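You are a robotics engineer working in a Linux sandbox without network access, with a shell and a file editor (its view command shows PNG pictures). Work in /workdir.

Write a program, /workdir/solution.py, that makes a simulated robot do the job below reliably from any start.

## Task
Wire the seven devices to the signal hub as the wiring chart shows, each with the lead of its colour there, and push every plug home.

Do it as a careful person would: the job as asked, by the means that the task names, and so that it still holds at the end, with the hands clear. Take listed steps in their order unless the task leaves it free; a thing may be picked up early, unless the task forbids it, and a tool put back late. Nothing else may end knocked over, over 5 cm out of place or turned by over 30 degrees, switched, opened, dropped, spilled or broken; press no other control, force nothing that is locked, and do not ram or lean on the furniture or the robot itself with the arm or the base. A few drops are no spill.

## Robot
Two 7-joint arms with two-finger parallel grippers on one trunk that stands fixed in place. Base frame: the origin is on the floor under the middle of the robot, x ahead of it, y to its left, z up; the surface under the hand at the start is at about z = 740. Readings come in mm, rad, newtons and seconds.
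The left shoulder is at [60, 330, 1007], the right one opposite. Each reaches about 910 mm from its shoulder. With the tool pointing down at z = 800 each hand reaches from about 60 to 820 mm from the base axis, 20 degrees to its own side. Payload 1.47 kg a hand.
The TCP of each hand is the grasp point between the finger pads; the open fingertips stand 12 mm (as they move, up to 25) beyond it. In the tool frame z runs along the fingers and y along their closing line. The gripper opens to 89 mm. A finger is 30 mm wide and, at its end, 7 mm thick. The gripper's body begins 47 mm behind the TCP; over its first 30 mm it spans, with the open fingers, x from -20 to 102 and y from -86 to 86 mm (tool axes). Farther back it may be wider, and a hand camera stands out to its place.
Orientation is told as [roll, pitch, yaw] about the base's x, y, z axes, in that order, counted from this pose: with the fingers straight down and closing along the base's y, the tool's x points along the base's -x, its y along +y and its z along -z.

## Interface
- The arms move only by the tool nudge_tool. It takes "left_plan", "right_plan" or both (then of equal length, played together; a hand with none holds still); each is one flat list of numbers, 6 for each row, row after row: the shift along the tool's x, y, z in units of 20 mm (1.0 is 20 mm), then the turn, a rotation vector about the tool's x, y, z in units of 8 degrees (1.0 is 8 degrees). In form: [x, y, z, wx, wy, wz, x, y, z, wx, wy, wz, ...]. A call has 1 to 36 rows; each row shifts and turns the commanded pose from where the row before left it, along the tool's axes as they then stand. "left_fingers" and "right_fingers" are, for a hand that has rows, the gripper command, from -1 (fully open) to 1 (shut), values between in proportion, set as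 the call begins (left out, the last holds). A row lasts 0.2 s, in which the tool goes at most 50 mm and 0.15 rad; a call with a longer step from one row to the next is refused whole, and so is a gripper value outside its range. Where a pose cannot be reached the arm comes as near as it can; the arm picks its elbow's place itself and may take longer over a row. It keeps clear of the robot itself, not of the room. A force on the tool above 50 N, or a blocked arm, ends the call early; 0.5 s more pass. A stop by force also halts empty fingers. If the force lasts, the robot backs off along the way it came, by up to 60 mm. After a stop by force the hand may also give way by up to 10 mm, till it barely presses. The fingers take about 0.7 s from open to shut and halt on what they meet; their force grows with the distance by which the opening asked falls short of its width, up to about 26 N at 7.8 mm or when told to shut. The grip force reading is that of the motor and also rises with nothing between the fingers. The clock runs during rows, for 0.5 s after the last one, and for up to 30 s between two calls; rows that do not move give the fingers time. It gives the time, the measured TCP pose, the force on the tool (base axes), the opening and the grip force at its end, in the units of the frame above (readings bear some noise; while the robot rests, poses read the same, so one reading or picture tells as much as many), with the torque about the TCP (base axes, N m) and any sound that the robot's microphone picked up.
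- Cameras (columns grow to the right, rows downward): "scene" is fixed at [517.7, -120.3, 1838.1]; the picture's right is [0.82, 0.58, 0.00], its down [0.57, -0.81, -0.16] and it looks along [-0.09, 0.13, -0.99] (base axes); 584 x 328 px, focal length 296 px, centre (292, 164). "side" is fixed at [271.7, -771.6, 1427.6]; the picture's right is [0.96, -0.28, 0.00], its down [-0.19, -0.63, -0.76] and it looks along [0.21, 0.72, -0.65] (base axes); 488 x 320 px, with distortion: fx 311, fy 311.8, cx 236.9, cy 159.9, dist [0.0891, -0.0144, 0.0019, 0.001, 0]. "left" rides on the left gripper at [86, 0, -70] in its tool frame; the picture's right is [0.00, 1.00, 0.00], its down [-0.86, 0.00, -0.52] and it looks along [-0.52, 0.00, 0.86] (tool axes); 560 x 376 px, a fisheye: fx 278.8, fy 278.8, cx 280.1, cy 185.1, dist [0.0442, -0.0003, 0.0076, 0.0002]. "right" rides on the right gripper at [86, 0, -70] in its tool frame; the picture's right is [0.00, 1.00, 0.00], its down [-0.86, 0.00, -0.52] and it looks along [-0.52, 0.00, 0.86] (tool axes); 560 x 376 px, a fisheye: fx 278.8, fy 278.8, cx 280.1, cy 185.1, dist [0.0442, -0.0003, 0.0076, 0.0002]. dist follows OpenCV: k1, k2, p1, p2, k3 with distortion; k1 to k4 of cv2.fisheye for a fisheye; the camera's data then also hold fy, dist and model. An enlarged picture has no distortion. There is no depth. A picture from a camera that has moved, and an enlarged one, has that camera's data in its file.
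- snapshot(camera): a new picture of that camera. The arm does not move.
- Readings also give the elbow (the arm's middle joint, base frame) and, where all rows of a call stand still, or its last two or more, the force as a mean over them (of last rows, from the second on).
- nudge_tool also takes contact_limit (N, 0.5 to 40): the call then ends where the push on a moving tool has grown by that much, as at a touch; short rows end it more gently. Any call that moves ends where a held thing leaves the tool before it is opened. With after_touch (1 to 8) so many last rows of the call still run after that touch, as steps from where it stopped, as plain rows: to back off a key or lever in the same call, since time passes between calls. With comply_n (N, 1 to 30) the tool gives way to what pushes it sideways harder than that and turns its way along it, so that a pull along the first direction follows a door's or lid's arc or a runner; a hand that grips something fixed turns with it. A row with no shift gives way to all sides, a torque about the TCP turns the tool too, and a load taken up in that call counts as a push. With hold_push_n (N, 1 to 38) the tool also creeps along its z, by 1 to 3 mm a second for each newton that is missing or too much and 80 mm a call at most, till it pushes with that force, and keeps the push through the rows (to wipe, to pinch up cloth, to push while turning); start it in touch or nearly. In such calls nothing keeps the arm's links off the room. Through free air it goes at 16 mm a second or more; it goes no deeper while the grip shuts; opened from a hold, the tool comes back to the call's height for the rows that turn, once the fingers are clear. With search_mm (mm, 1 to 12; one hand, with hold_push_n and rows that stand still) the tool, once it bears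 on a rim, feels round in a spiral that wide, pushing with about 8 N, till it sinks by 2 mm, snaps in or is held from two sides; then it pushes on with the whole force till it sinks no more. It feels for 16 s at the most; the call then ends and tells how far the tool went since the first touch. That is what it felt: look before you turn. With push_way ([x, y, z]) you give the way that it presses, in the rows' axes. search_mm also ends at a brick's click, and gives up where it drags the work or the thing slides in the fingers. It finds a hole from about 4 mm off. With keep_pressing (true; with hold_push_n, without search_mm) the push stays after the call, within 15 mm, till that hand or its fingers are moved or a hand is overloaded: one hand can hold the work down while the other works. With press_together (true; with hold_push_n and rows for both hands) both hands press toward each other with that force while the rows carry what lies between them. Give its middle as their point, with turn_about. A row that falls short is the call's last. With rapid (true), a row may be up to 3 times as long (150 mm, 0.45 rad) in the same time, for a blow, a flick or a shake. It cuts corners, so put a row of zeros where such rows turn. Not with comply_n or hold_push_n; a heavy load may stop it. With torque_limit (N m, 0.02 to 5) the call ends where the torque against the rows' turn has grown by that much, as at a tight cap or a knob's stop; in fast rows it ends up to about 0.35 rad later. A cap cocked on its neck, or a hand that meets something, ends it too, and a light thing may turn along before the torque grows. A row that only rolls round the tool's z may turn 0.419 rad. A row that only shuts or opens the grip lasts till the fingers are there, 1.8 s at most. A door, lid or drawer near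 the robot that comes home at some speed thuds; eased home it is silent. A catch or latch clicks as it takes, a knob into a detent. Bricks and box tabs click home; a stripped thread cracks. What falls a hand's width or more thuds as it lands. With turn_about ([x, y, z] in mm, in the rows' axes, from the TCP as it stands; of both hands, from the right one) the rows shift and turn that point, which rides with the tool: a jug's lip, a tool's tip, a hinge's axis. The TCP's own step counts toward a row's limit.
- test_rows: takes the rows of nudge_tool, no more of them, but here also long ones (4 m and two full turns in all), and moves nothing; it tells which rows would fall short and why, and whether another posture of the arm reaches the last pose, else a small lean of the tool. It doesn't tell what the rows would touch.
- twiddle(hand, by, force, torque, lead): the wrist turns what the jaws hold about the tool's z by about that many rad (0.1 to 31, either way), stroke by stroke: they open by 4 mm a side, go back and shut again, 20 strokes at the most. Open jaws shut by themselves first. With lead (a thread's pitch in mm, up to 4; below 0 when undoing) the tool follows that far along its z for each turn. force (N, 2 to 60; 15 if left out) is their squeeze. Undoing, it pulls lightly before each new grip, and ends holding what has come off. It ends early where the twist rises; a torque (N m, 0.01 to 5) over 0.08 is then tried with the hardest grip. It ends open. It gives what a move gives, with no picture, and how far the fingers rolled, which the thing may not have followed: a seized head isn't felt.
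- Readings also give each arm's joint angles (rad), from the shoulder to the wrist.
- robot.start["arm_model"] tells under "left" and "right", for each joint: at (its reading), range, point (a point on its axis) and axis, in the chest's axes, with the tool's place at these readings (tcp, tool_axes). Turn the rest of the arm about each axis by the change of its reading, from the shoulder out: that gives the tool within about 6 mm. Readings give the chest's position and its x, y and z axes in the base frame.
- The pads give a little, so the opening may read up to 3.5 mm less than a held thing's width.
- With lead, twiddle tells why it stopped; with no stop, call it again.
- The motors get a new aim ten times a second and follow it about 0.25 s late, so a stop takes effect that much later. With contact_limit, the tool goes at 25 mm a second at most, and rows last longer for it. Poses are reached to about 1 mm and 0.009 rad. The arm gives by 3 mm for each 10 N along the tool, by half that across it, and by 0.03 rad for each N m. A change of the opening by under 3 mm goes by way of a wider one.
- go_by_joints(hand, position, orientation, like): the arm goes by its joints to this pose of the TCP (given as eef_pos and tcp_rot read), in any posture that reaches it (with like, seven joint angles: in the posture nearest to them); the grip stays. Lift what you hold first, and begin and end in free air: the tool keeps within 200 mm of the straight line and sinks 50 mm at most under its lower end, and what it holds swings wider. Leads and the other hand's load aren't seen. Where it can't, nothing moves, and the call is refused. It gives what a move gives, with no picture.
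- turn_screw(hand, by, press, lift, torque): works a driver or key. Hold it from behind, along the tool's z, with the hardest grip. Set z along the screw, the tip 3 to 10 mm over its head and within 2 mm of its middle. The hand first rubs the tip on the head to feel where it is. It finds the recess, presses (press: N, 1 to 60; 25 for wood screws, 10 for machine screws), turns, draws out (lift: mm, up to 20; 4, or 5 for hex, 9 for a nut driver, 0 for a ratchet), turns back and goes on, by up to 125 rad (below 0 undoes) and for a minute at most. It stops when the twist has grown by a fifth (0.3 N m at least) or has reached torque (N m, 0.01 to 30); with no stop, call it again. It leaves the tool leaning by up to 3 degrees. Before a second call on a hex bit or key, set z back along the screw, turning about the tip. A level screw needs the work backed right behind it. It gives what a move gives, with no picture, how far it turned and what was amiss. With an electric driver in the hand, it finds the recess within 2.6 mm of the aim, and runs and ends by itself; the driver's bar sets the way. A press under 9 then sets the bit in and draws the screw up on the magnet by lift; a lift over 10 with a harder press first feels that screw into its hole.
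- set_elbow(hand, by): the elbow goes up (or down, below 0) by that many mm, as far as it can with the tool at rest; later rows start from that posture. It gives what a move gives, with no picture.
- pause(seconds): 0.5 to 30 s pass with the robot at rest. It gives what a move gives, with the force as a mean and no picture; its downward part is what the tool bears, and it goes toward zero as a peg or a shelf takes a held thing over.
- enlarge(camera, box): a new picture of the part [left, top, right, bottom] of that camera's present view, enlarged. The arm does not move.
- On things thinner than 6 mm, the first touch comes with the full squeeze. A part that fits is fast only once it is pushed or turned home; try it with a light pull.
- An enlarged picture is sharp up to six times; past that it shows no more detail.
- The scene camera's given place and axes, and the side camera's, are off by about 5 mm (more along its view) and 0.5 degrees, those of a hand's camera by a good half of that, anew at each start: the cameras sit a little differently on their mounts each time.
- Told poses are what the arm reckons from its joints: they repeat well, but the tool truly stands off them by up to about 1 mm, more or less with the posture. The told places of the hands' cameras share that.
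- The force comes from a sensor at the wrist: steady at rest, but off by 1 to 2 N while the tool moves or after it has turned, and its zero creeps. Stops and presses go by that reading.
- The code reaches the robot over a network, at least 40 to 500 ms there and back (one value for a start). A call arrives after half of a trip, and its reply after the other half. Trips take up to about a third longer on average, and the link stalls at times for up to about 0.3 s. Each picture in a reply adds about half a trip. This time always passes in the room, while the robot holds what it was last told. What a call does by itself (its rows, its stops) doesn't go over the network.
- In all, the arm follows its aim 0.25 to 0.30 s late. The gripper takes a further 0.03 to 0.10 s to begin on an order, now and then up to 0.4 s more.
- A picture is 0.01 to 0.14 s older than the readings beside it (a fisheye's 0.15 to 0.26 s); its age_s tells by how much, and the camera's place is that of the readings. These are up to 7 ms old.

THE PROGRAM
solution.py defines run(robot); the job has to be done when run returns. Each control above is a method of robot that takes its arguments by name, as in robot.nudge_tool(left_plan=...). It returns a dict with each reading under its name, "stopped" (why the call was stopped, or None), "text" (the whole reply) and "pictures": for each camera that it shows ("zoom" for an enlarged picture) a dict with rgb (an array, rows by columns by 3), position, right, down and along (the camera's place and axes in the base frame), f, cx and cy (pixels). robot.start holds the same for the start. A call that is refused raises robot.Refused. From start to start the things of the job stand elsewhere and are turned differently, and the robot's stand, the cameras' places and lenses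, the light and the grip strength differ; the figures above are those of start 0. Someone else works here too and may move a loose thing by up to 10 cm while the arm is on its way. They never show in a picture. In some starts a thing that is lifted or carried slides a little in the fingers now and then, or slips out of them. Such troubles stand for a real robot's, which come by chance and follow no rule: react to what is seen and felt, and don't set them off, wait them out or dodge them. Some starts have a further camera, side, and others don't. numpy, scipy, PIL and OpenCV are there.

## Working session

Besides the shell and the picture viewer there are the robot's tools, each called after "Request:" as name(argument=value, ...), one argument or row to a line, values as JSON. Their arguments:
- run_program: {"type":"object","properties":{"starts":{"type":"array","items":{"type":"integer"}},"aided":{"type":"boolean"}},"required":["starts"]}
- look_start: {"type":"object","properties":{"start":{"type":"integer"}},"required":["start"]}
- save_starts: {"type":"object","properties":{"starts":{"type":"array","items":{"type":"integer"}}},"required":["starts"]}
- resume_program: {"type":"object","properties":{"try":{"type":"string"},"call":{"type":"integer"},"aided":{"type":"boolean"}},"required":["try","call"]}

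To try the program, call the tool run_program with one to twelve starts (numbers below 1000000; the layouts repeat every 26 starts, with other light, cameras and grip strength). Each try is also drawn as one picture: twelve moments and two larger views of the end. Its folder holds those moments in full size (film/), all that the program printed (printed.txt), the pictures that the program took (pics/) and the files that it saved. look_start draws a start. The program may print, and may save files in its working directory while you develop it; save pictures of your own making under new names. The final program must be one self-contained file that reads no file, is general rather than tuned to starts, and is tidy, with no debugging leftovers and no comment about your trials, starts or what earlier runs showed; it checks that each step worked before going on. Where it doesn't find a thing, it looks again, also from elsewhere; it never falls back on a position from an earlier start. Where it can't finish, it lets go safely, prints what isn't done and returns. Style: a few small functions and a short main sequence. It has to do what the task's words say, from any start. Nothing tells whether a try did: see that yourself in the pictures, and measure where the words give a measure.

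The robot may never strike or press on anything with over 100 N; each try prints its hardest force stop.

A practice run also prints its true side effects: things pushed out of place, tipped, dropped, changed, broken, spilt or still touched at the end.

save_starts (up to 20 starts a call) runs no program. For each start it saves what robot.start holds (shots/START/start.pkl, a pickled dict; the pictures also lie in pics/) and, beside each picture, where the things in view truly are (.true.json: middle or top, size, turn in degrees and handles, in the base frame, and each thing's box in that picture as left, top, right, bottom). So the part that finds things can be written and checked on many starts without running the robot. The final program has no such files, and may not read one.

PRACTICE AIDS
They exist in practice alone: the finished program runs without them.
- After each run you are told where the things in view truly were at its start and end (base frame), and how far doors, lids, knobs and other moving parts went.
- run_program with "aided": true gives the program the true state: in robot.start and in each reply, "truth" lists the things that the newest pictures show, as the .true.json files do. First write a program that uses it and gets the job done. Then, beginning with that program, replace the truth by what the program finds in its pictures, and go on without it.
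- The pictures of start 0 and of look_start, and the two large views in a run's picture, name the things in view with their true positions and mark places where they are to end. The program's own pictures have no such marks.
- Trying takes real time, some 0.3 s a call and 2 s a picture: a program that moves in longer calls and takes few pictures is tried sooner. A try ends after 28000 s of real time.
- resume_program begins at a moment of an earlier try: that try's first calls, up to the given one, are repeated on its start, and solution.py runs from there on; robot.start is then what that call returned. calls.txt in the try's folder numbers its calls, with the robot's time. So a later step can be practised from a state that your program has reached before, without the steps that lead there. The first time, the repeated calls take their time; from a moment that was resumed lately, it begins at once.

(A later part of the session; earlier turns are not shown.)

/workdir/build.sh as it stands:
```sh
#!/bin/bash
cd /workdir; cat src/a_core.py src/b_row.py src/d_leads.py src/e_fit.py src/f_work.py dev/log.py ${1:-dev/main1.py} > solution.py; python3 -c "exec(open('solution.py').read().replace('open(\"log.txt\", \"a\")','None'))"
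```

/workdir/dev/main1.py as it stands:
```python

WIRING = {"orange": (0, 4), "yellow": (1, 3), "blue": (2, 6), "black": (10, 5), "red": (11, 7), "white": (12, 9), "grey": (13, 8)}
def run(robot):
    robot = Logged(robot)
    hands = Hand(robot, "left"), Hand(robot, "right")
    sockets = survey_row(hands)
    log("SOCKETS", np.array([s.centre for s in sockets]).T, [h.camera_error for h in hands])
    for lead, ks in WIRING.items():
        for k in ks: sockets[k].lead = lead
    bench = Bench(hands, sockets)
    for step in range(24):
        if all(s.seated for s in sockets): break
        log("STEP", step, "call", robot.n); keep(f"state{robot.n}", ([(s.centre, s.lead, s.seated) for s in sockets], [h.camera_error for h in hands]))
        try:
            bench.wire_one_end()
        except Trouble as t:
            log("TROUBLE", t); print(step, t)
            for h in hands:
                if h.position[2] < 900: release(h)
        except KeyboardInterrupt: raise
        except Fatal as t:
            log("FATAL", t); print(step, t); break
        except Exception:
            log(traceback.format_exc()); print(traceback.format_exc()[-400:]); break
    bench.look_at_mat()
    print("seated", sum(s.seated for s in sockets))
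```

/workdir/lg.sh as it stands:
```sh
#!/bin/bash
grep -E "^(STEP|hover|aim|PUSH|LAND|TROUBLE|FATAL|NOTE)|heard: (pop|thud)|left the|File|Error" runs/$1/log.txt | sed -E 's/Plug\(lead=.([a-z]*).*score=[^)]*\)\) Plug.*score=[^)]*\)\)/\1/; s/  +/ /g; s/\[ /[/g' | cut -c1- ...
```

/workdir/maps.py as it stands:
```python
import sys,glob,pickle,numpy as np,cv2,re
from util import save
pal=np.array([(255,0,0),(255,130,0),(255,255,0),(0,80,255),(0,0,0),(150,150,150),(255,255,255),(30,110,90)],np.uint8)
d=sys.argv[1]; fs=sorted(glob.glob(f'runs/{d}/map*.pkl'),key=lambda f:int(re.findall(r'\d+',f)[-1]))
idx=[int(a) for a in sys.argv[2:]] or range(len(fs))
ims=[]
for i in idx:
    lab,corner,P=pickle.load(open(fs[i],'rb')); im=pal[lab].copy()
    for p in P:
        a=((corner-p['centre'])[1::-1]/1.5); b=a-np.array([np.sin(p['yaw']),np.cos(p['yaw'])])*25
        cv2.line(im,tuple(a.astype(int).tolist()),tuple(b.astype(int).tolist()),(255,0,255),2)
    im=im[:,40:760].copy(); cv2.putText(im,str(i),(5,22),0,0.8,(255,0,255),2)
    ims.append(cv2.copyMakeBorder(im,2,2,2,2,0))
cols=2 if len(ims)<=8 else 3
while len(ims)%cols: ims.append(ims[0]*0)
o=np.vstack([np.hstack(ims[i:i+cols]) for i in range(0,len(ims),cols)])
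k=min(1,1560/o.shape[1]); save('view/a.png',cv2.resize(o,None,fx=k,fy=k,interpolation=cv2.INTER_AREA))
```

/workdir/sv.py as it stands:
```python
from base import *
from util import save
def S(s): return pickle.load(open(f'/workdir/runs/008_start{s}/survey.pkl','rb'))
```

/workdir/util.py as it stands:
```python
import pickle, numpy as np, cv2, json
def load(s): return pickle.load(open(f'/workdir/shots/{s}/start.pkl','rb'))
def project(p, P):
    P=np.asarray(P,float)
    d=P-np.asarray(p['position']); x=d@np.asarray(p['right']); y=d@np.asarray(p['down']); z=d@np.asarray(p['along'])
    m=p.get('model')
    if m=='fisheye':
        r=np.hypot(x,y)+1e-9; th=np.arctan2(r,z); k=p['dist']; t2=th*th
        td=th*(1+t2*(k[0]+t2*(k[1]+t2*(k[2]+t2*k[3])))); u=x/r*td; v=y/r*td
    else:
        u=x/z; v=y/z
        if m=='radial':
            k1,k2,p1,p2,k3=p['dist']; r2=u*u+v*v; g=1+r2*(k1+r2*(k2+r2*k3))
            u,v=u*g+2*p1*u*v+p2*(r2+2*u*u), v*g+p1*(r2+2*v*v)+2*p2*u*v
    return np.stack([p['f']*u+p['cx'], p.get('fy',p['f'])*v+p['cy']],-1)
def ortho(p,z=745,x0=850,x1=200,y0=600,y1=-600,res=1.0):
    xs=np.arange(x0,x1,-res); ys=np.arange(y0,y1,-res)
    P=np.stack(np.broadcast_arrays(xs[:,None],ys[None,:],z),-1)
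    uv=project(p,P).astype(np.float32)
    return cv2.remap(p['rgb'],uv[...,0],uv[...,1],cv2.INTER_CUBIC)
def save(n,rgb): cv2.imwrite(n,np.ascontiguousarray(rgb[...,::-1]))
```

View /workdir/start0/pics/000_side.png

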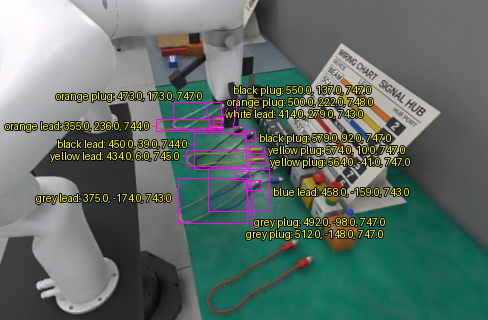

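View /workdir/start0/pics/000_scene.png

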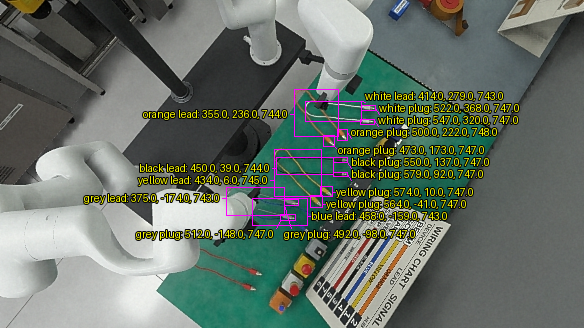

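```bash
cd /workdir && cat base.py dev/e4.py; python3 -c "
from sv import *
d=S(0); print(d.keys())
for k,v in d.items():
    if isinstance(v,dict): print(k,{a:(b.shape if hasattr(b,'shape') and b.ndim>1 else b) for a,b in v.items()})
"; cat shots/0/pics/*scene*.true.json | head -c 1500; python3 -c "
import json,glob
for s in range(26):
    n=set()
    for f in glob.glob(f'shots/{s}/pics/*.true.json'):
        for t in json.load(open(f))['things']: n.add(t['name'])
    print(s,sorted(n - {c+' '+k for c in 'white orange black yellow grey blue red'.split() for k in ('plug','lead')}))
" | head -8
```

```text
import numpy as np, cv2, time, pickle
from scipy.spatial.transform import Rotation as Rot
R0=np.diag([-1.,1,-1])
def rot(roll=0,pitch=0,yaw=0): return Rot.from_euler('xyz',[roll,pitch,yaw]).as_matrix()@R0
def pose(r,h): return np.array(r[h+'_eef_pos'],float), rot(*r[h+'_tcp_rot'])
def rows(p,R,way,step=45,turn=0.14):
    out=[]
    for q,Q in way:
        q=np.asarray(q,float)
        w=Rot.from_matrix(R.T@Q).as_rotvec()
        n=max(1,int(np.ceil(max(np.linalg.norm(q-p)/step,np.linalg.norm(w)/turn))))
        d=(q-p)/n; dR=Rot.from_rotvec(w/n).as_matrix()
        for i in range(n):
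            out+=list(R.T@d/20)+list(w/n/np.radians(8)); R=R@dR
        p=q
    return [float(x) for x in out]
class Arm:
    def __init__(s,robot,h): s.robot=robot; s.h=h; s.p,s.R=pose(robot.start,h)
    def go(s,way,fingers=None,step=45,still=0,tag='',**k):
        plan=rows(s.p,s.R,way,step)+[0.]*6*still
        if fingers is not None: k[s.h+'_fingers']=fingers
        r=s.robot.nudge_tool(**{s.h+'_plan':plan},**k)
        s.p,s.R=pose(r,s.h); h=s.h
        extra=[l for l in r['text'].split('\n') if not l.startswith(('left_','right_','chest','t:',h+' joints allow'))]
        print(tag,'t',r['t'],'want',np.round(way[-1][0],1) if way else '', 'at',r[h+'_eef_pos'],r[h+'_tcp_rot'],'F',r[h+'_ft_force'],'M',r[h+'_moment'],'op',r[h+'_opening'],r[h+'_grasp_force'],r['stopped'],extra)
        return r
def fing(mm): return float(np.clip(1-2*mm/88.9,-1,1))
def proj(c,P):
    d=np.asarray(P,float)-c['position']; z=np.maximum(d@c['along'],1e-3)
    return np.stack([c['f']*(d@c['right'])/z+c['cx'],c['f']*(d@c['down'])/z+c['cy']],-1)
def rect(c,o,ea,eb,na,nb):
    P=np.asarray(o,float)+np.arange(na)[:,None,None]*np.asarray(ea,float)+np.arange(nb)[None,:,None]*np.asarray(eb,float)
    uv=proj(c,P).astype(np.float32)
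    return cv2.remap(c['rgb'],uv[...,0],uv[...,1],cv2.INTER_LINEAR)
def both(robot,L,A,wl,wr,fl=None):
    a=rows(L.p,L.R,wl); b=rows(A.p,A.R,wr); n=max(len(a),len(b))
    k={} if fl is None else dict(left_fingers=fl,right_fingers=fl)
    r=robot.nudge_tool(left_plan=a+[0.]*(n-len(a)),right_plan=b+[0.]*(n-len(b)),**k)
    L.p,L.R=pose(r,'left'); A.p,A.R=pose(r,'right'); print(r['t'],L.p,A.p,r['stopped']); return r

def run(robot):
    robot = Logged(robot)
    L, R = hands = Hand(robot, "left"), Hand(robot, "right")
    h = L
    off = np.array([-1.3, 0, 22.6])
    axes = tool_axes()
    socket = np.array([630.5, 327.0, 773.3])
    def at(gap, dy=0, dz=0):
        return socket + np.array([-31 - gap, dy, dz]) - axes @ off, axes
    for dy, dz in [(0, 0), (0, -3.5), (3, 3), (0, 5)]:
        h.move(at(4, dy, dz), rest=2)
        p0 = h.position.copy(); t = time.time()
        stop = h.move(rest=2, hold_push_n=16, search_mm=5, push_way=(h.axes.T @ X).tolist())
        log("TRY", dy, dz, "depth", h.position - at(0)[0], h.force, stop, time.time() - t)
        h.shift(-(h.position[0] - p0[0] + 6) * X, step=5)
dict_keys(['first_left', 'first_right', 'face', 'over_left', 'over_right', 'fing_left', 'fing_right', 'rowa_left', 'rowa_right', 'rowb_left', 'rowb_right', 'chart_left'])
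first_left {'position': array([ 318.8,  220.9, 1045.4]), 'right': array([1.0e-04, 1.0e+00, 2.3e-03]), 'down': array([ 0.6935, -0.0017,  0.7206]), 'along': array([ 0.7206,  0.0015, -0.6935]), 'f': 302.5, 'cx': 280.0, 'cy': 273.9, 'age_s': 0.21, 'rgb': (560, 560, 3), 'state': {'left_eef_pos': [420.1, 220.2, 999.7], 'left_tcp_rot': [0.002, -0.26, -0.002], 'left_ft_force': [0.2, -0.2, 0.6], 'left_moment': [0.04, 0.06, 0.01], 'left_opening': 9.5, 'left_grasp_force': 0.2, 'left_joint angles': [0.595, -0.539, -0.223, 2.505, -0.265, 0.939, -2.621], 'left_elbow': [-21.8, 399.0, 1285.0], "left joints allow a turn about the tool's z of": [1.047, -6.283]}}
first_right {'position': array([ 319.7, -199.9, 1044.7]), 'right': array([ 1.e-04,  1.e+00, -8.e-04]), 'down': array([6.944e-01, 4.000e-04, 7.196e-01]), 'along': array([ 7.196e-01, -6.000e-04, -6.944e-01]), 'f': 302.5, 'cx': 280.0, 'cy': 273.9, 'age_s': 0.206, 'rgb': (560, 560, 3), 'state': {'right_eef_pos': [419.7, -199.7, 999.8], 'right_tcp_rot': [-0.002, -0.26, 0.0], 'right_ft_force': [0.5, 0.4, -0.3], 'right_moment': [-0.05, 0.04, 0.01], 'right_opening': 9.9, 'right_grasp_force': 0.1, 'right_joint angles': [1.262, -0.682, -0.714, 2.449, -0.658, 1.103, -2.253], 'right_elbow': [46.0, -487.0, 1259.1], "right joints allow a turn about the tool's z of": [6.283, -1.222]}}
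over_left {'position': array([ 316.7,  280.7, 1120.2]), 'right': array([ 8.0e-04,  1.0e+00, -3.8e-03]), 'down': array([0.8538, 0.0013, 0.5207]), 'along': array([ 0.5207, -0.0037, -0.8538]), 'f': 302.5, 'cx': 280.0, 'cy': 273.9, 'age_s': 0.221, 'rgb': (560, 560, 3), 'state': {'left_eef_pos': [403.0, 279.0, 1050.8], 'left_tcp_rot': [-0.005, -0.007, -0.002], 'left_ft_force': [-0.3, 0.1, 0.6], 'left_moment': [-0.02, -0.04, -0.01], 'left_opening': 9.5, 'left_grasp_force': 0.0, 'left_joint angles': [0.593, -0.494, -0.356, 2.236, -0.166, 1.367, -2.833], 'left_elbow': [-9.0, 399.0, 1288.0], "left joints allow a turn about the tool's z of": [1.396, -6.283]}}
over_right {'position': array([ 317.9, -220.5, 1119.7]), 'right': array([0.e+00, 1.e+00, 4.e-04]), 'down': array([ 8.564e-01, -2.000e-04,  5.164e-01]), 'along': array([ 5.164e-01,  4.000e-04, -8.564e-01]), 'f': 302.5, 'cx': 280.0, 'cy': 273.9, 'age_s': 0.194, 'rgb': (560, 560, 3), 'state': {'right_eef_pos': [403.5, -220.8, 1050.0], 'right_tcp_rot': [0.002, -0.004, 0.0], 'right_ft_force': [0.5, -0.3, 0.0], 'right_moment': [0.04, 0.08, 0.0], 'right_opening': 9.9, 'right_grasp_force': 0.0, 'right_joint angles': [1.347, -0.637, -0.78, 2.178, -0.436, 1.456, -2.414], 'right_elbow': [64.0, -479.1, 1265.0], "right joints allow a turn about the tool's z of": [5.934, -1.396]}}
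fing_left {'position': array([320.5, 281.7, 919.7]), 'right': array([1.0e-04, 1.0e+00, 5.4e-03]), 'down': array([ 0.8584, -0.0028,  0.513 ]), 'along': array([ 0.513 ,  0.0046, -0.8584]), 'f': 525.5, 'cx': 280.1, 'cy': 106.5, 'age_s': 0.229, 'rgb': (560, 560, 3), 'state': {'left_eef_pos': [406.3, 281.2, 849.0], 'left_tcp_rot': [0.005, 0.005, 0.0], 'left_ft_force': [-0.1, 0.1, 0.3], 'left_moment': [-0.02, -0.02, 0.01], 'left_opening': 59.7, 'left_grasp_force': 0.1, 'left_joint angles': [0.604, -0.225, -0.469, 2.627, -0.159, 0.728, -2.88], 'left_elbow': [57.0, 360.9, 1303.2], "left joints allow a turn about the tool's z of": [0.175, -6.109]}}
fing_right {'position': array([ 321.6, -219.6,  919.8]), 'right': array([-0.e+00,  1.e+00, -8.e-04]), 'down': array([8.573e-01, 4.000e-04, 5.148e-01]), 'along': array([ 5.148e-01, -6.000e-04, -8.573e-01]), 'f': 525.5, 'cx': 280.1, 'cy': 106.5, 'age_s': 0.205, 'rgb': (560, 560, 3), 'state': {'right_eef_pos': [406.5, -220.2, 849.6], 'right_tcp_rot': [-0.003, 0.006, 0.0], 'right_ft_force': [-0.7, 0.3, 0.2], 'right_moment': [-0.04, -0.09, 0.02], 'right_opening': 60.4, 'right_grasp_force': 0.1, 'right_joint angles': [1.477, -0.389, -1.178, 2.56, -0.506, 0.81, -2.449], 'right_elbow': [100.0, -426.9, 1285.8], "right joints allow a turn about the tool's z of": [5.76, -1.047]}}
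rowa_left {'position': array([419.9, 362.1, 892.6]), 'right': array([ 5.0e-04,  1.0e+00, -2.9e-03]), 'down': array([0.5561, 0.0022, 0.8311]), 'along': array([ 0.8311, -0.002 , -0.5562]), 'f': 324.5, 'cx': 280.0, 'cy': 269.8, 'age_s': 0.227, 'rgb': (560, 560, 3), 'state': {'left_eef_pos': [528.4, 360.6, 865.8], 'left_tcp_rot': [-0.004, -0.438, 0.0], 'left_ft_force': [0.5, -0.9, 0.3], 'left_moment': [0.12, 0.08, 0.05], 'left_opening': 10.3, 'left_grasp_force': 0.2, 'left_joint angles': [1.162, -0.091, -1.272, 2.588, -0.199, 0.148, -3.079], 'left_elbow': [102.1, 360.2, 1299.9], "left joints allow a turn about the tool's z of": [0.698, -6.283]}}
rowa_right {'position': array([ 421.1, -109.7,  892.7]), 'right': array([-0.0018,  1.    ,  0.0013]), 'down': array([ 0.5499, -0.    ,  0.8353]), 'along': array([ 0.8353,  0.0022, -0.5499]), 'f': 324.5, 'cx': 280.0, 'cy': 269.8, 'age_s': 0.213, 'rgb': (560, 560, 3), 'state': {'right_eef_pos': [528.2, -109.7, 866.9], 'right_tcp_rot': [-0.002, -0.442, 0.0], 'right_ft_force': [0.1, 0.3, 0.0], 'right_moment': [-0.04, 0.0, 0.0], 'right_opening': 9.1, 'right_grasp_force': 0.1, 'right_joint angles': [1.604, 0.264, -1.112, 2.382, 0.033, 0.258, -2.621], 'right_elbow': [103.9, -230.0, 1284.1], "right joints allow a turn about the tool's z of": [6.283, -0.698]}}
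rowb_left {'position': array([421.9, 131.3, 892.4]), 'right': array([-2.8e-03,  1.0e+00, -7.0e-04]), 'down': array([0.5551, 0.0021, 0.8319]), 'along': array([ 0.8319,  0.002 , -0.5551]), 'f': 324.5, 'cx': 280.0, 'cy': 269.8, 'age_s': 0.217, 'rgb': (560, 560, 3), 'state': {'left_eef_pos': [529.7, 130.4, 865.4], 'left_tcp_rot': [-0.001, -0.44, 0.004], 'left_ft_force': [0.2, -0.7, 0.2], 'left_moment': [0.09, 0.05, 0.03], 'left_opening': 10.3, 'left_grasp_force': 0.0, 'left_joint angles': [1.223, 0.138, -0.806, 2.403, -0.335, 0.255, -2.388], 'left_elbow': [122.1, 271.0, 1292.0], "left joints allow a turn about the tool's z of": [0.698, -6.283]}}
rowb_right {'position': array([ 421.1, -330.1,  891.3]), 'right': array([0.0015, 1.    , 0.0045]), 'down': array([ 0.5531, -0.0045,  0.8332]), 'along': array([ 0.8332,  0.0014, -0.5531]), 'f': 324.5, 'cx': 280.0, 'cy': 269.8, 'age_s': 0.193, 'rgb': (560, 560, 3), 'state': {'right_eef_pos': [528.4, -330.4, 865.1], 'right_tcp_rot': [0.004, -0.441, -0.003], 'right_ft_force': [0.5, 0.8, -0.3], 'right_moment': [-0.11, 0.05, -0.03], 'right_opening': 9.1, 'right_grasp_force': 0.0, 'right_joint angles': [1.388, -0.166, -1.478, 2.564, -0.632, 0.185, -2.665], 'right_elbow': [103.2, -383.1, 1297.0], "right joints allow a turn about the tool's z of": [6.109, -0.873]}}
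chart_left {'position': array([370.9,  50.2, 969.7]), 'right': array([ 1.9e-03,  1.0e+00, -3.0e-04]), 'down': array([6.920e-02, 2.000e-04, 9.976e-01]), 'along': array([ 0.9976, -0.002 , -0.0692]), 'f': 408.8, 'cx': 280.0, 'cy': 355.2, 'age_s': 0.214, 'rgb': (560, 560, 3), 'state': {'left_eef_pos': [478.1, 48.9, 999.8], 'left_tcp_rot': [-0.002, -0.958, -0.002], 'left_ft_force': [0.7, -1.7, 0.6], 'left_moment': [0.15, 0.14, 0.19], 'left_opening': 10.3, 'left_grasp_force': 0.0, 'left_joint angles': [1.6, -0.311, -0.778, 2.428, -1.538, 0.805, -1.26], 'left_elbow': [98.1, 383.1, 1297.0], "left joints allow a turn about the tool's z of": [1.745, -4.189]}}
{"time_s": 0.0, "things": [{"name": "white lead", "centre": [414.0, 279.0, 743.0], "corners": [[322.0, 253.0, 742.0], [339.0, 217.0, 742.0], [526.0, 309.0, 747.0], [501.0, 356.0, 747.0]], "top_z": 748.0, "box": [305, 101, 361, 121]}, {"name": "white plug", "centre": [522.0, 368.0, 747.0], "size": [15.0, 15.0, 52.0], "yaw": -61.0, "tilt": 90, "foot_top_z": [740.0, 755.0], "box": [361, 105, 375, 110]}, {"name": "white plug", "centre": [547.0, 320.0, 747.0], "size": [15.0, 15.0, 52.0], "yaw": -62.0, "tilt": 90, "foot_top_z": [740.0, 755.0], "box": [360, 119, 374, 124]}, {"name": "orange lead", "centre": [355.0, 236.0, 744.0], "corners": [[263.0, 246.0, 741.0], [450.0, 177.0, 748.0], [477.0, 229.0, 748.0], [276.0, 284.0, 741.0]], "top_z": 748.0, "box": [294, 89, 338, 136]}, {"name": "orange plug", "centre": [500.0, 222.0, 748.0], "size": [15.0, 15.0, 52.0], "yaw": -107.0, "tilt": 89, "foot_top_z": [740.0, 755.0], "box": [337, 129, 347, 140]}, {"name": "orange plug", "centre": [473.0, 173.0, 747.0], "size": [15.0, 15.0, 52.0], "yaw": -100.0, "tilt": 90, "foot_top_z": [740.0, 755.0], "box": [323, 135, 334, 146]}, {"name": "black lead",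 "centre": [450.0, 39.0, 744.0], "corners": [[361.0, 6.0, 746.0], [380.0, -28.0, 745.0], [559.0, 79.0, 748.0], [529.0, 125.0, 747.0]], "top_z": 748.0, "box": [276, 157, 333, 174]}, {"name": "black plug", "centre": [550.0, 137.0, 747.0], "size": [15.0, 15.0, 52.0], "yaw": -59.0, "tilt": 90, "foot_top_z": [740.0, 755.0], "box": [333, 157, 347, 162]}, {"0 []
1 []
2 []
3 []
4 []
5 []
6 []
7 []
```

```bash
cd /workdir && python3 -c "
from sv import *
import cv2
ims=[S(s)['chart_left']['rgb'] for s in (0,1,2,5)]
o=np.vstack([np.hstack(ims[:2]),np.hstack(ims[2:])]); print(o.shape)
k=min(1,1500/o.shape[1]); save('view/a.png',cv2.resize(o,None,fx=k,fy=k,interpolation=cv2.INTER_AREA))
"
```

```text
(1120, 1120, 3)
```

View /workdir/view/a.png

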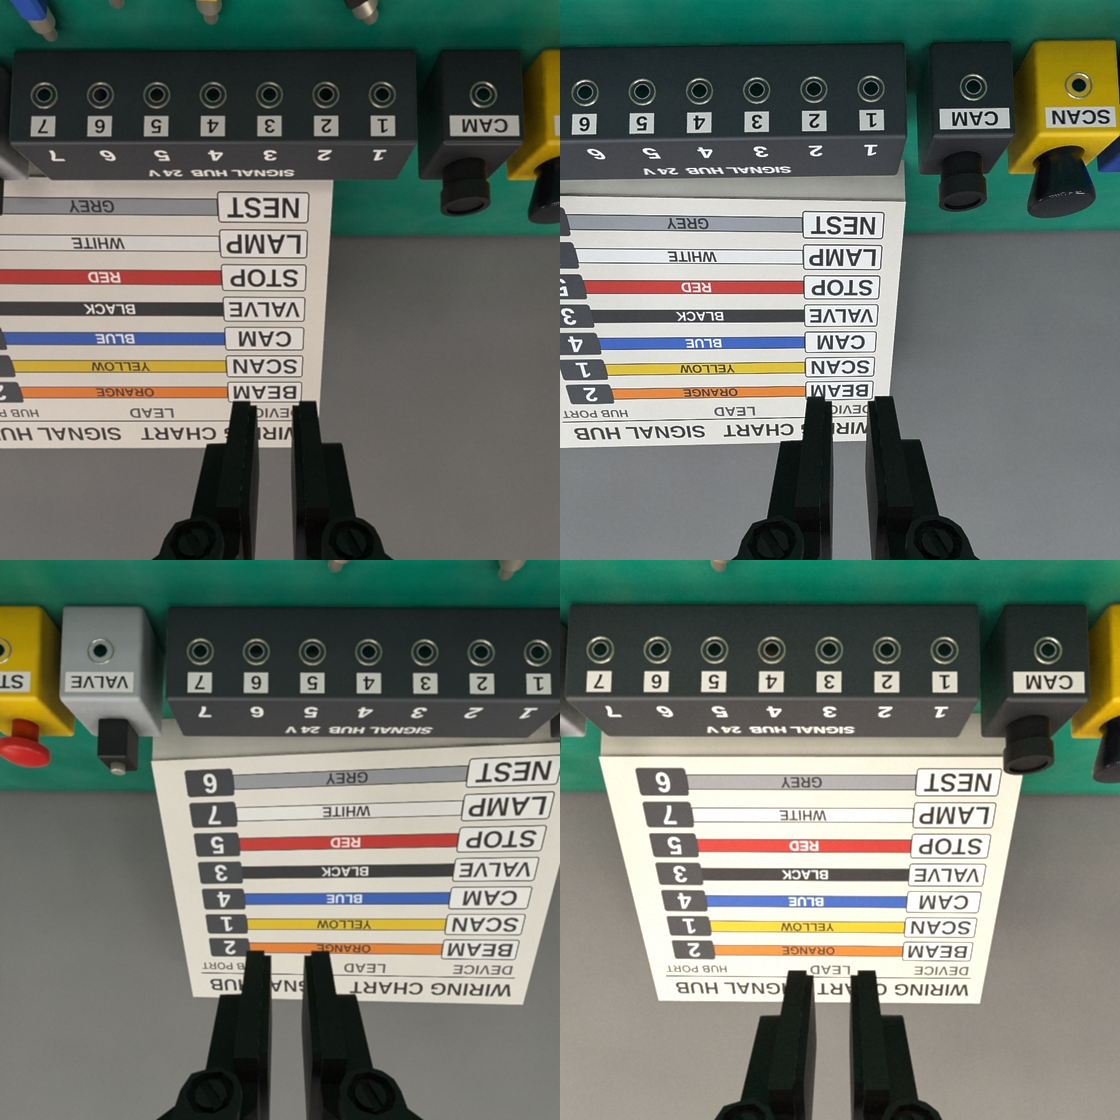

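```bash
cd /workdir && cat > t11.py <<'E'
from sv import *
import cv2
d=S(5); c=d['chart_left']; print(d['face'],c['position'])
src=np.float32([(981-560,1003-560),(660-560,1001-560),(598-560,756-560),(1022-560,757-560)])
H=cv2.getPerspectiveTransform(src,np.float32([(0,0),(1000,0),(1000,750),(0,750)]))
a=cv2.warpPerspective(c['rgb'],H,(1000,750),flags=cv2.INTER_CUBIC)
b=cv2.resize(d['first_left']['rgb'][::-1,::-1],(750,750),interpolation=cv2.INTER_CUBIC)
save('view/a.png',np.hstack([a,b]))
E
python3 t11.py
```

```text
635 [368.   52.2 969.8]
```

View /workdir/view/a.png

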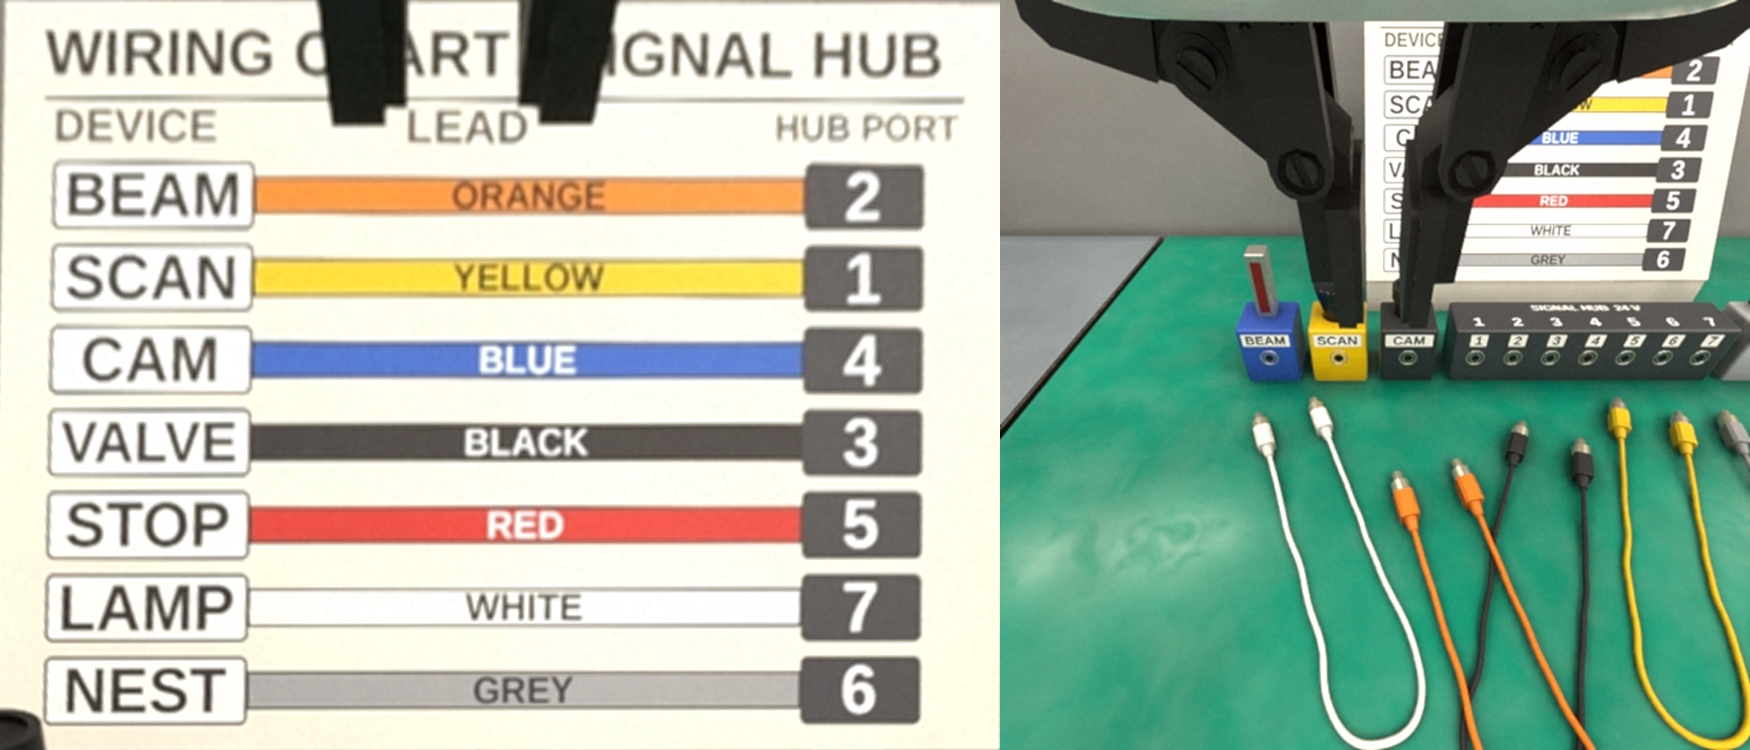

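```bash
cd /workdir && cat > t11.py <<'E'
from sv import *
import cv2
from scipy.optimize import least_squares
d=S(5); c=d['chart_left']; f=d['first_left']
src=np.float32([(981-560,1003-560),(660-560,1001-560),(598-560,756-560),(1022-560,757-560)])
H=cv2.getPerspectiveTransform(np.float32([(0,0),(1000,0),(1000,750),(0,750)]),src)
def tochart(uv): return cv2.perspectiveTransform(np.float32([uv]),H)[0]
A=[(863,197),(863,279),(863,361),(863,443),(862,526),(862,608),(861,690),(0,750),(1000,750),(522,690),(524,443)]
B=[(1694,71),(1689,105),(1683,138),(1678,170),(1672,201),(1667,231),(1662,260),(1367,283),(1708,281),(1548,260),(1557,170)]
B=559-((np.array(B)-[1000,0]+0.5)*560/750-0.5); A2=tochart(A)
def ray(c,uv):
    r=c['along']+(uv[0]-c['cx'])/c['f']*c['right']+(uv[1]-c['cy'])/c['f']*c['down']; return r/np.linalg.norm(r)
for a,b,u in zip(A2,B,A):
    r1,r2=ray(c,a),ray(f,b); t=np.linalg.lstsq(np.c_[r1,-r2],f['position']-c['position'],rcond=None)[0]
    print(u,(c['position']+t[0]*r1).round(),(f['position']+t[1]*r2).round())
E
python3 t11.py
```

```text
(863, 197) [ 881. -134.  981.] [ 881. -133.  979.]
(863, 279) [ 864. -135.  951.] [ 864. -134.  951.]
(863, 361) [ 851. -137.  922.] [ 851. -136.  921.]
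(863, 443) [ 835. -137.  892.] [ 835. -137.  891.]
(862, 526) [ 822. -139.  862.] [ 821. -138.  861.]
(862, 608) [ 806. -140.  832.] [ 806. -139.  831.]
(861, 690) [ 789. -140.  802.] [ 789. -140.  801.]
(0, 750) [764. 229. 785.] [763. 230. 783.]
(1000, 750) [ 770. -197.  784.] [ 770. -197.  783.]
(522, 690) [776.   9. 807.] [777.   9. 807.]
(524, 443) [825.  10. 894.] [825.  10. 894.]
```

```bash
cd /workdir && cat fits.py; ls runs/013_start2 runs/012_start2 | head -80; ./lg.sh 013_start2
```

```text
import sys,glob,re
exec(open('solution.py').read().replace('open("log.txt", "a")','None'))
from util import save
def draw(c,pose,name,k=1.0,w=260,h=360):
    im=c['rgb'].copy(); pts,_=plug_edges()
    uv=project(c,pose[:3]+pts@plug_axes(pose[3],pose[4]).T)
    im=cv2.resize(im,None,fx=k,fy=k,interpolation=cv2.INTER_CUBIC)
    for u in uv: cv2.circle(im,tuple(((u+.5)*k).astype(int).tolist()),1,(255,0,255),-1)
    m=((uv.mean(0)+.5)*k).astype(int); m=np.clip(m,[w//2,h//2],[im.shape[1]-w//2,im.shape[0]-h//2])
    im=im[m[1]-h//2:m[1]+h//2,m[0]-w//2:m[0]+w//2].copy(); cv2.putText(im,name,(3,14),0,0.5,(255,255,255),1); return im
def sheet(ims,cols=6):
    while len(ims)%cols: ims.append(ims[0]*0)
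    save('view/a.png',np.vstack([np.hstack(ims[i:i+cols]) for i in range(0,len(ims),cols)]))
if __name__=='__main__':
    ims=[]
    for a in sys.argv[1:]:
        for f in sorted(glob.glob('runs/'+a+'.pkl'),key=lambda f:int(re.findall(r'\d+',f)[-1])):
            d=pickle.load(open(f,'rb')); ims.append(draw(d[0],d[1],f[5:-4].replace('start','')))
    sheet(ims)
runs/012_start2:
calls.txt
film
film.png
log.txt
map17.pkl
pics
printed.txt
solution.py
state12.pkl

runs/013_start2:
aim113.pkl
aim131.pkl
aim136.pkl
aim141.pkl
aim161.pkl
aim179.pkl
aim200.pkl
aim205.pkl
aim223.pkl
aim37.pkl
aim55.pkl
aim75.pkl
aim93.pkl
calls.txt
film
film.png
hover104.pkl
hover124.pkl
hover152.pkl
hover172.pkl
hover190.pkl
hover216.pkl
hover234.pkl
hover253.pkl
hover28.pkl
hover281.pkl
hover48.pkl
hover66.pkl
hover86.pkl
log.txt
map102.pkl
map122.pkl
map150.pkl
map17.pkl
map170.pkl
map188.pkl
map214.pkl
map232.pkl
map243.pkl
map251.pkl
map26.pkl
map262.pkl
map270.pkl
map279.pkl
map290.pkl
map46.pkl
map64.pkl
map84.pkl
pics
printed.txt
solution.py
state117.pkl
state12.pkl
state145.pkl
state165.pkl
state183.pkl
state209.pkl
state21.pkl
state227.pkl
state238.pkl
state246.pkl
state257.pkl
state265.pkl
state274.pkl
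state285.pkl
state41.pkl
state59.pkl
state79.pkl
STEP 0 call 12|TROUBLE the yellow plug is no longer there
STEP 1 call 21|hover yellow [651.9 32.1 747.7 -0.2 -0. ] [-12.5 -0.1] 0.85|LAND yellow [513.3 431.4 747.5]|aim [1.2 1.1 -1.9] [0. -0.7] 0.82 ring [0.9 -1.2] 1.97|PUSH yellow 0 [-2.4 -0.3 1.9] ['snap']
STEP 2 call 41|hover yellow [525.9 426.8 747.6 0.6 -0. ] [33.6 -0.5] 0.76|aim [1.6 1.1 -2.4] [-0.3 0.6] 0.84 ring [-0.4 -0.8] 1.44|PUSH yellow 0 [-0.3 0. -0.1] ['snap']
STEP 3 call 59|hover black [668.3 178.8 747.5 0.1 -0. ] [6.9 -0.2] 0.78|LAND black [528.3 -8.6 747.5]|aim [2.5 1. -1.8] [-0.2 0.4] 0.85 ring [-0.8 -2. ] 1.9|PUSH black 0 [-0.5 -0.1 0.4] ['snap']
STEP 4 call 79|hover black [491.5 -53.5 747.5 -0.8 -0. ] [-43.2 -0.4] 0.79|aim [3.1 0.3 -2.1] [-0.4 -2.1] 0.66 ring [0.2 -1.4] 1.51|PUSH black 0 [0.7 -0.4 0. ] ['snap']
STEP 5 call 97|hover blue [595.5 -130.6 747.7 -0.2 -0. ] [-14.2 -0.2] 0.75|LAND blue [558.3 271.4 747.5]|aim [1.5 1.2 -1.2] [-0.3 0.1] 0.84 ring [-0.8 -1.9] 1.76|PUSH blue 0 [-1.4 -0.1 1.1] ['snap']
STEP 6 call 117|hover blue [622.2 305.7 747.9 0.6 -0. ] [35.9 -2.6] 0.69|aim [-1. 1.3 -4.2] [0.3 -0.1] 0.83 ring [0.3 -1.1] 1.96|PUSH blue 0 [-12.8 -0.9 -0.6] []|aim [-0.7 1.1 -4.4] [0.1 0.4] 0.84 ring [0.2 -1.2] 1.97|PUSH blue 1 [-12.4 0.2 -0.8] []|aim [-0.3 1.2 -4.6] [0.1 0.1] 0.83 ring [0.2 -1.2] 1.97|PUSH blue 2 [-2.3 -0.1 0.9] ['snap']
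STEP 7 call 145|hover red [672.2 -214. 747.7 -0.2 -0. ] [-11.1 -0.5] 0.83|LAND red [543.3 71.4 747.5]|aim [2. 0.5 -1.8] [-0.2 0.5] 0.87 ring [0.1 -0. ] 1.59|PUSH red 0 [0.6 0. -0.4] ['snap']
STEP 8 call 165|hover red [579.4 46.3 747.9 0.1 -0. ] [3.3 -0.5] 0.79|aim [1.2 0.9 -2.2] [-0.1 -0.3] 0.85 ring [-0.2 -1.5] 1.92|PUSH red 0 [-1.9 -0.2 1.2] ['snap']
STEP 9 call 183|hover white [647.4 444.9 747.9 0.4 -0. ] [22.2 -2.4] 0.7|LAND white [498.3 -118.6 747.5]|aim [0. 1. -1.3] [0.1 -0.9] 0.77 ring [0.8 -2.7] 1.97|PUSH white 0 [-12.3 -0.5 -1.8] []|aim [0.1 0.9 -1.2] [0.1 -0.1] 0.77 ring [0.8 -2.4] 1.97|PUSH white 1 [-2.6 -0. 1.2] ['snap']
STEP 10 call 209|hover white [571. -112.5 747.7 -0.1 -0. ] [-8.5 -0.4] 0.78|aim [1.7 0.4 -1.9] [-0.2 0.1] 0.65 ring [-0.4 -1.6] 1.95|PUSH white 0 [0.6 0. -0.3] ['snap']
STEP 11 call 227|hover grey [624.5 -11.4 747.3 0.9 -0. ] [52.1 -0.5] 0.61|TROUBLE the fingers find no room beside the grey plug
STEP 12 call 238|TROUBLE the left hand did not arrive (out of reach)
STEP 13 call 246|hover grey [624.2 -10.8 747.3 0.9 -0. ] [53.1 -0.3] 0.61|TROUBLE the fingers find no room beside the grey plug
STEP 14 call 257|TROUBLE the left hand did not arrive (out of reach)
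STEP 15 call 265|TROUBLE the grey plug is no longer there
STEP 16 call 274|hover orange [642.1 277.7 747.8 -0.4 -0. ] [-24.8 -0.4] 0.76|TROUBLE the fingers find no room beside the orange plug
STEP 17 call 285|FATAL no plug can be picked up|
```

```bash
cd /workdir && ./build.sh && python3 fits.py '013_start2/aim*' '013_start2/hover2*' && cp view/a.png view/b.png && python3 maps.py 013_start2 0 3 7 11 13 17
```

```text
(no output)
```

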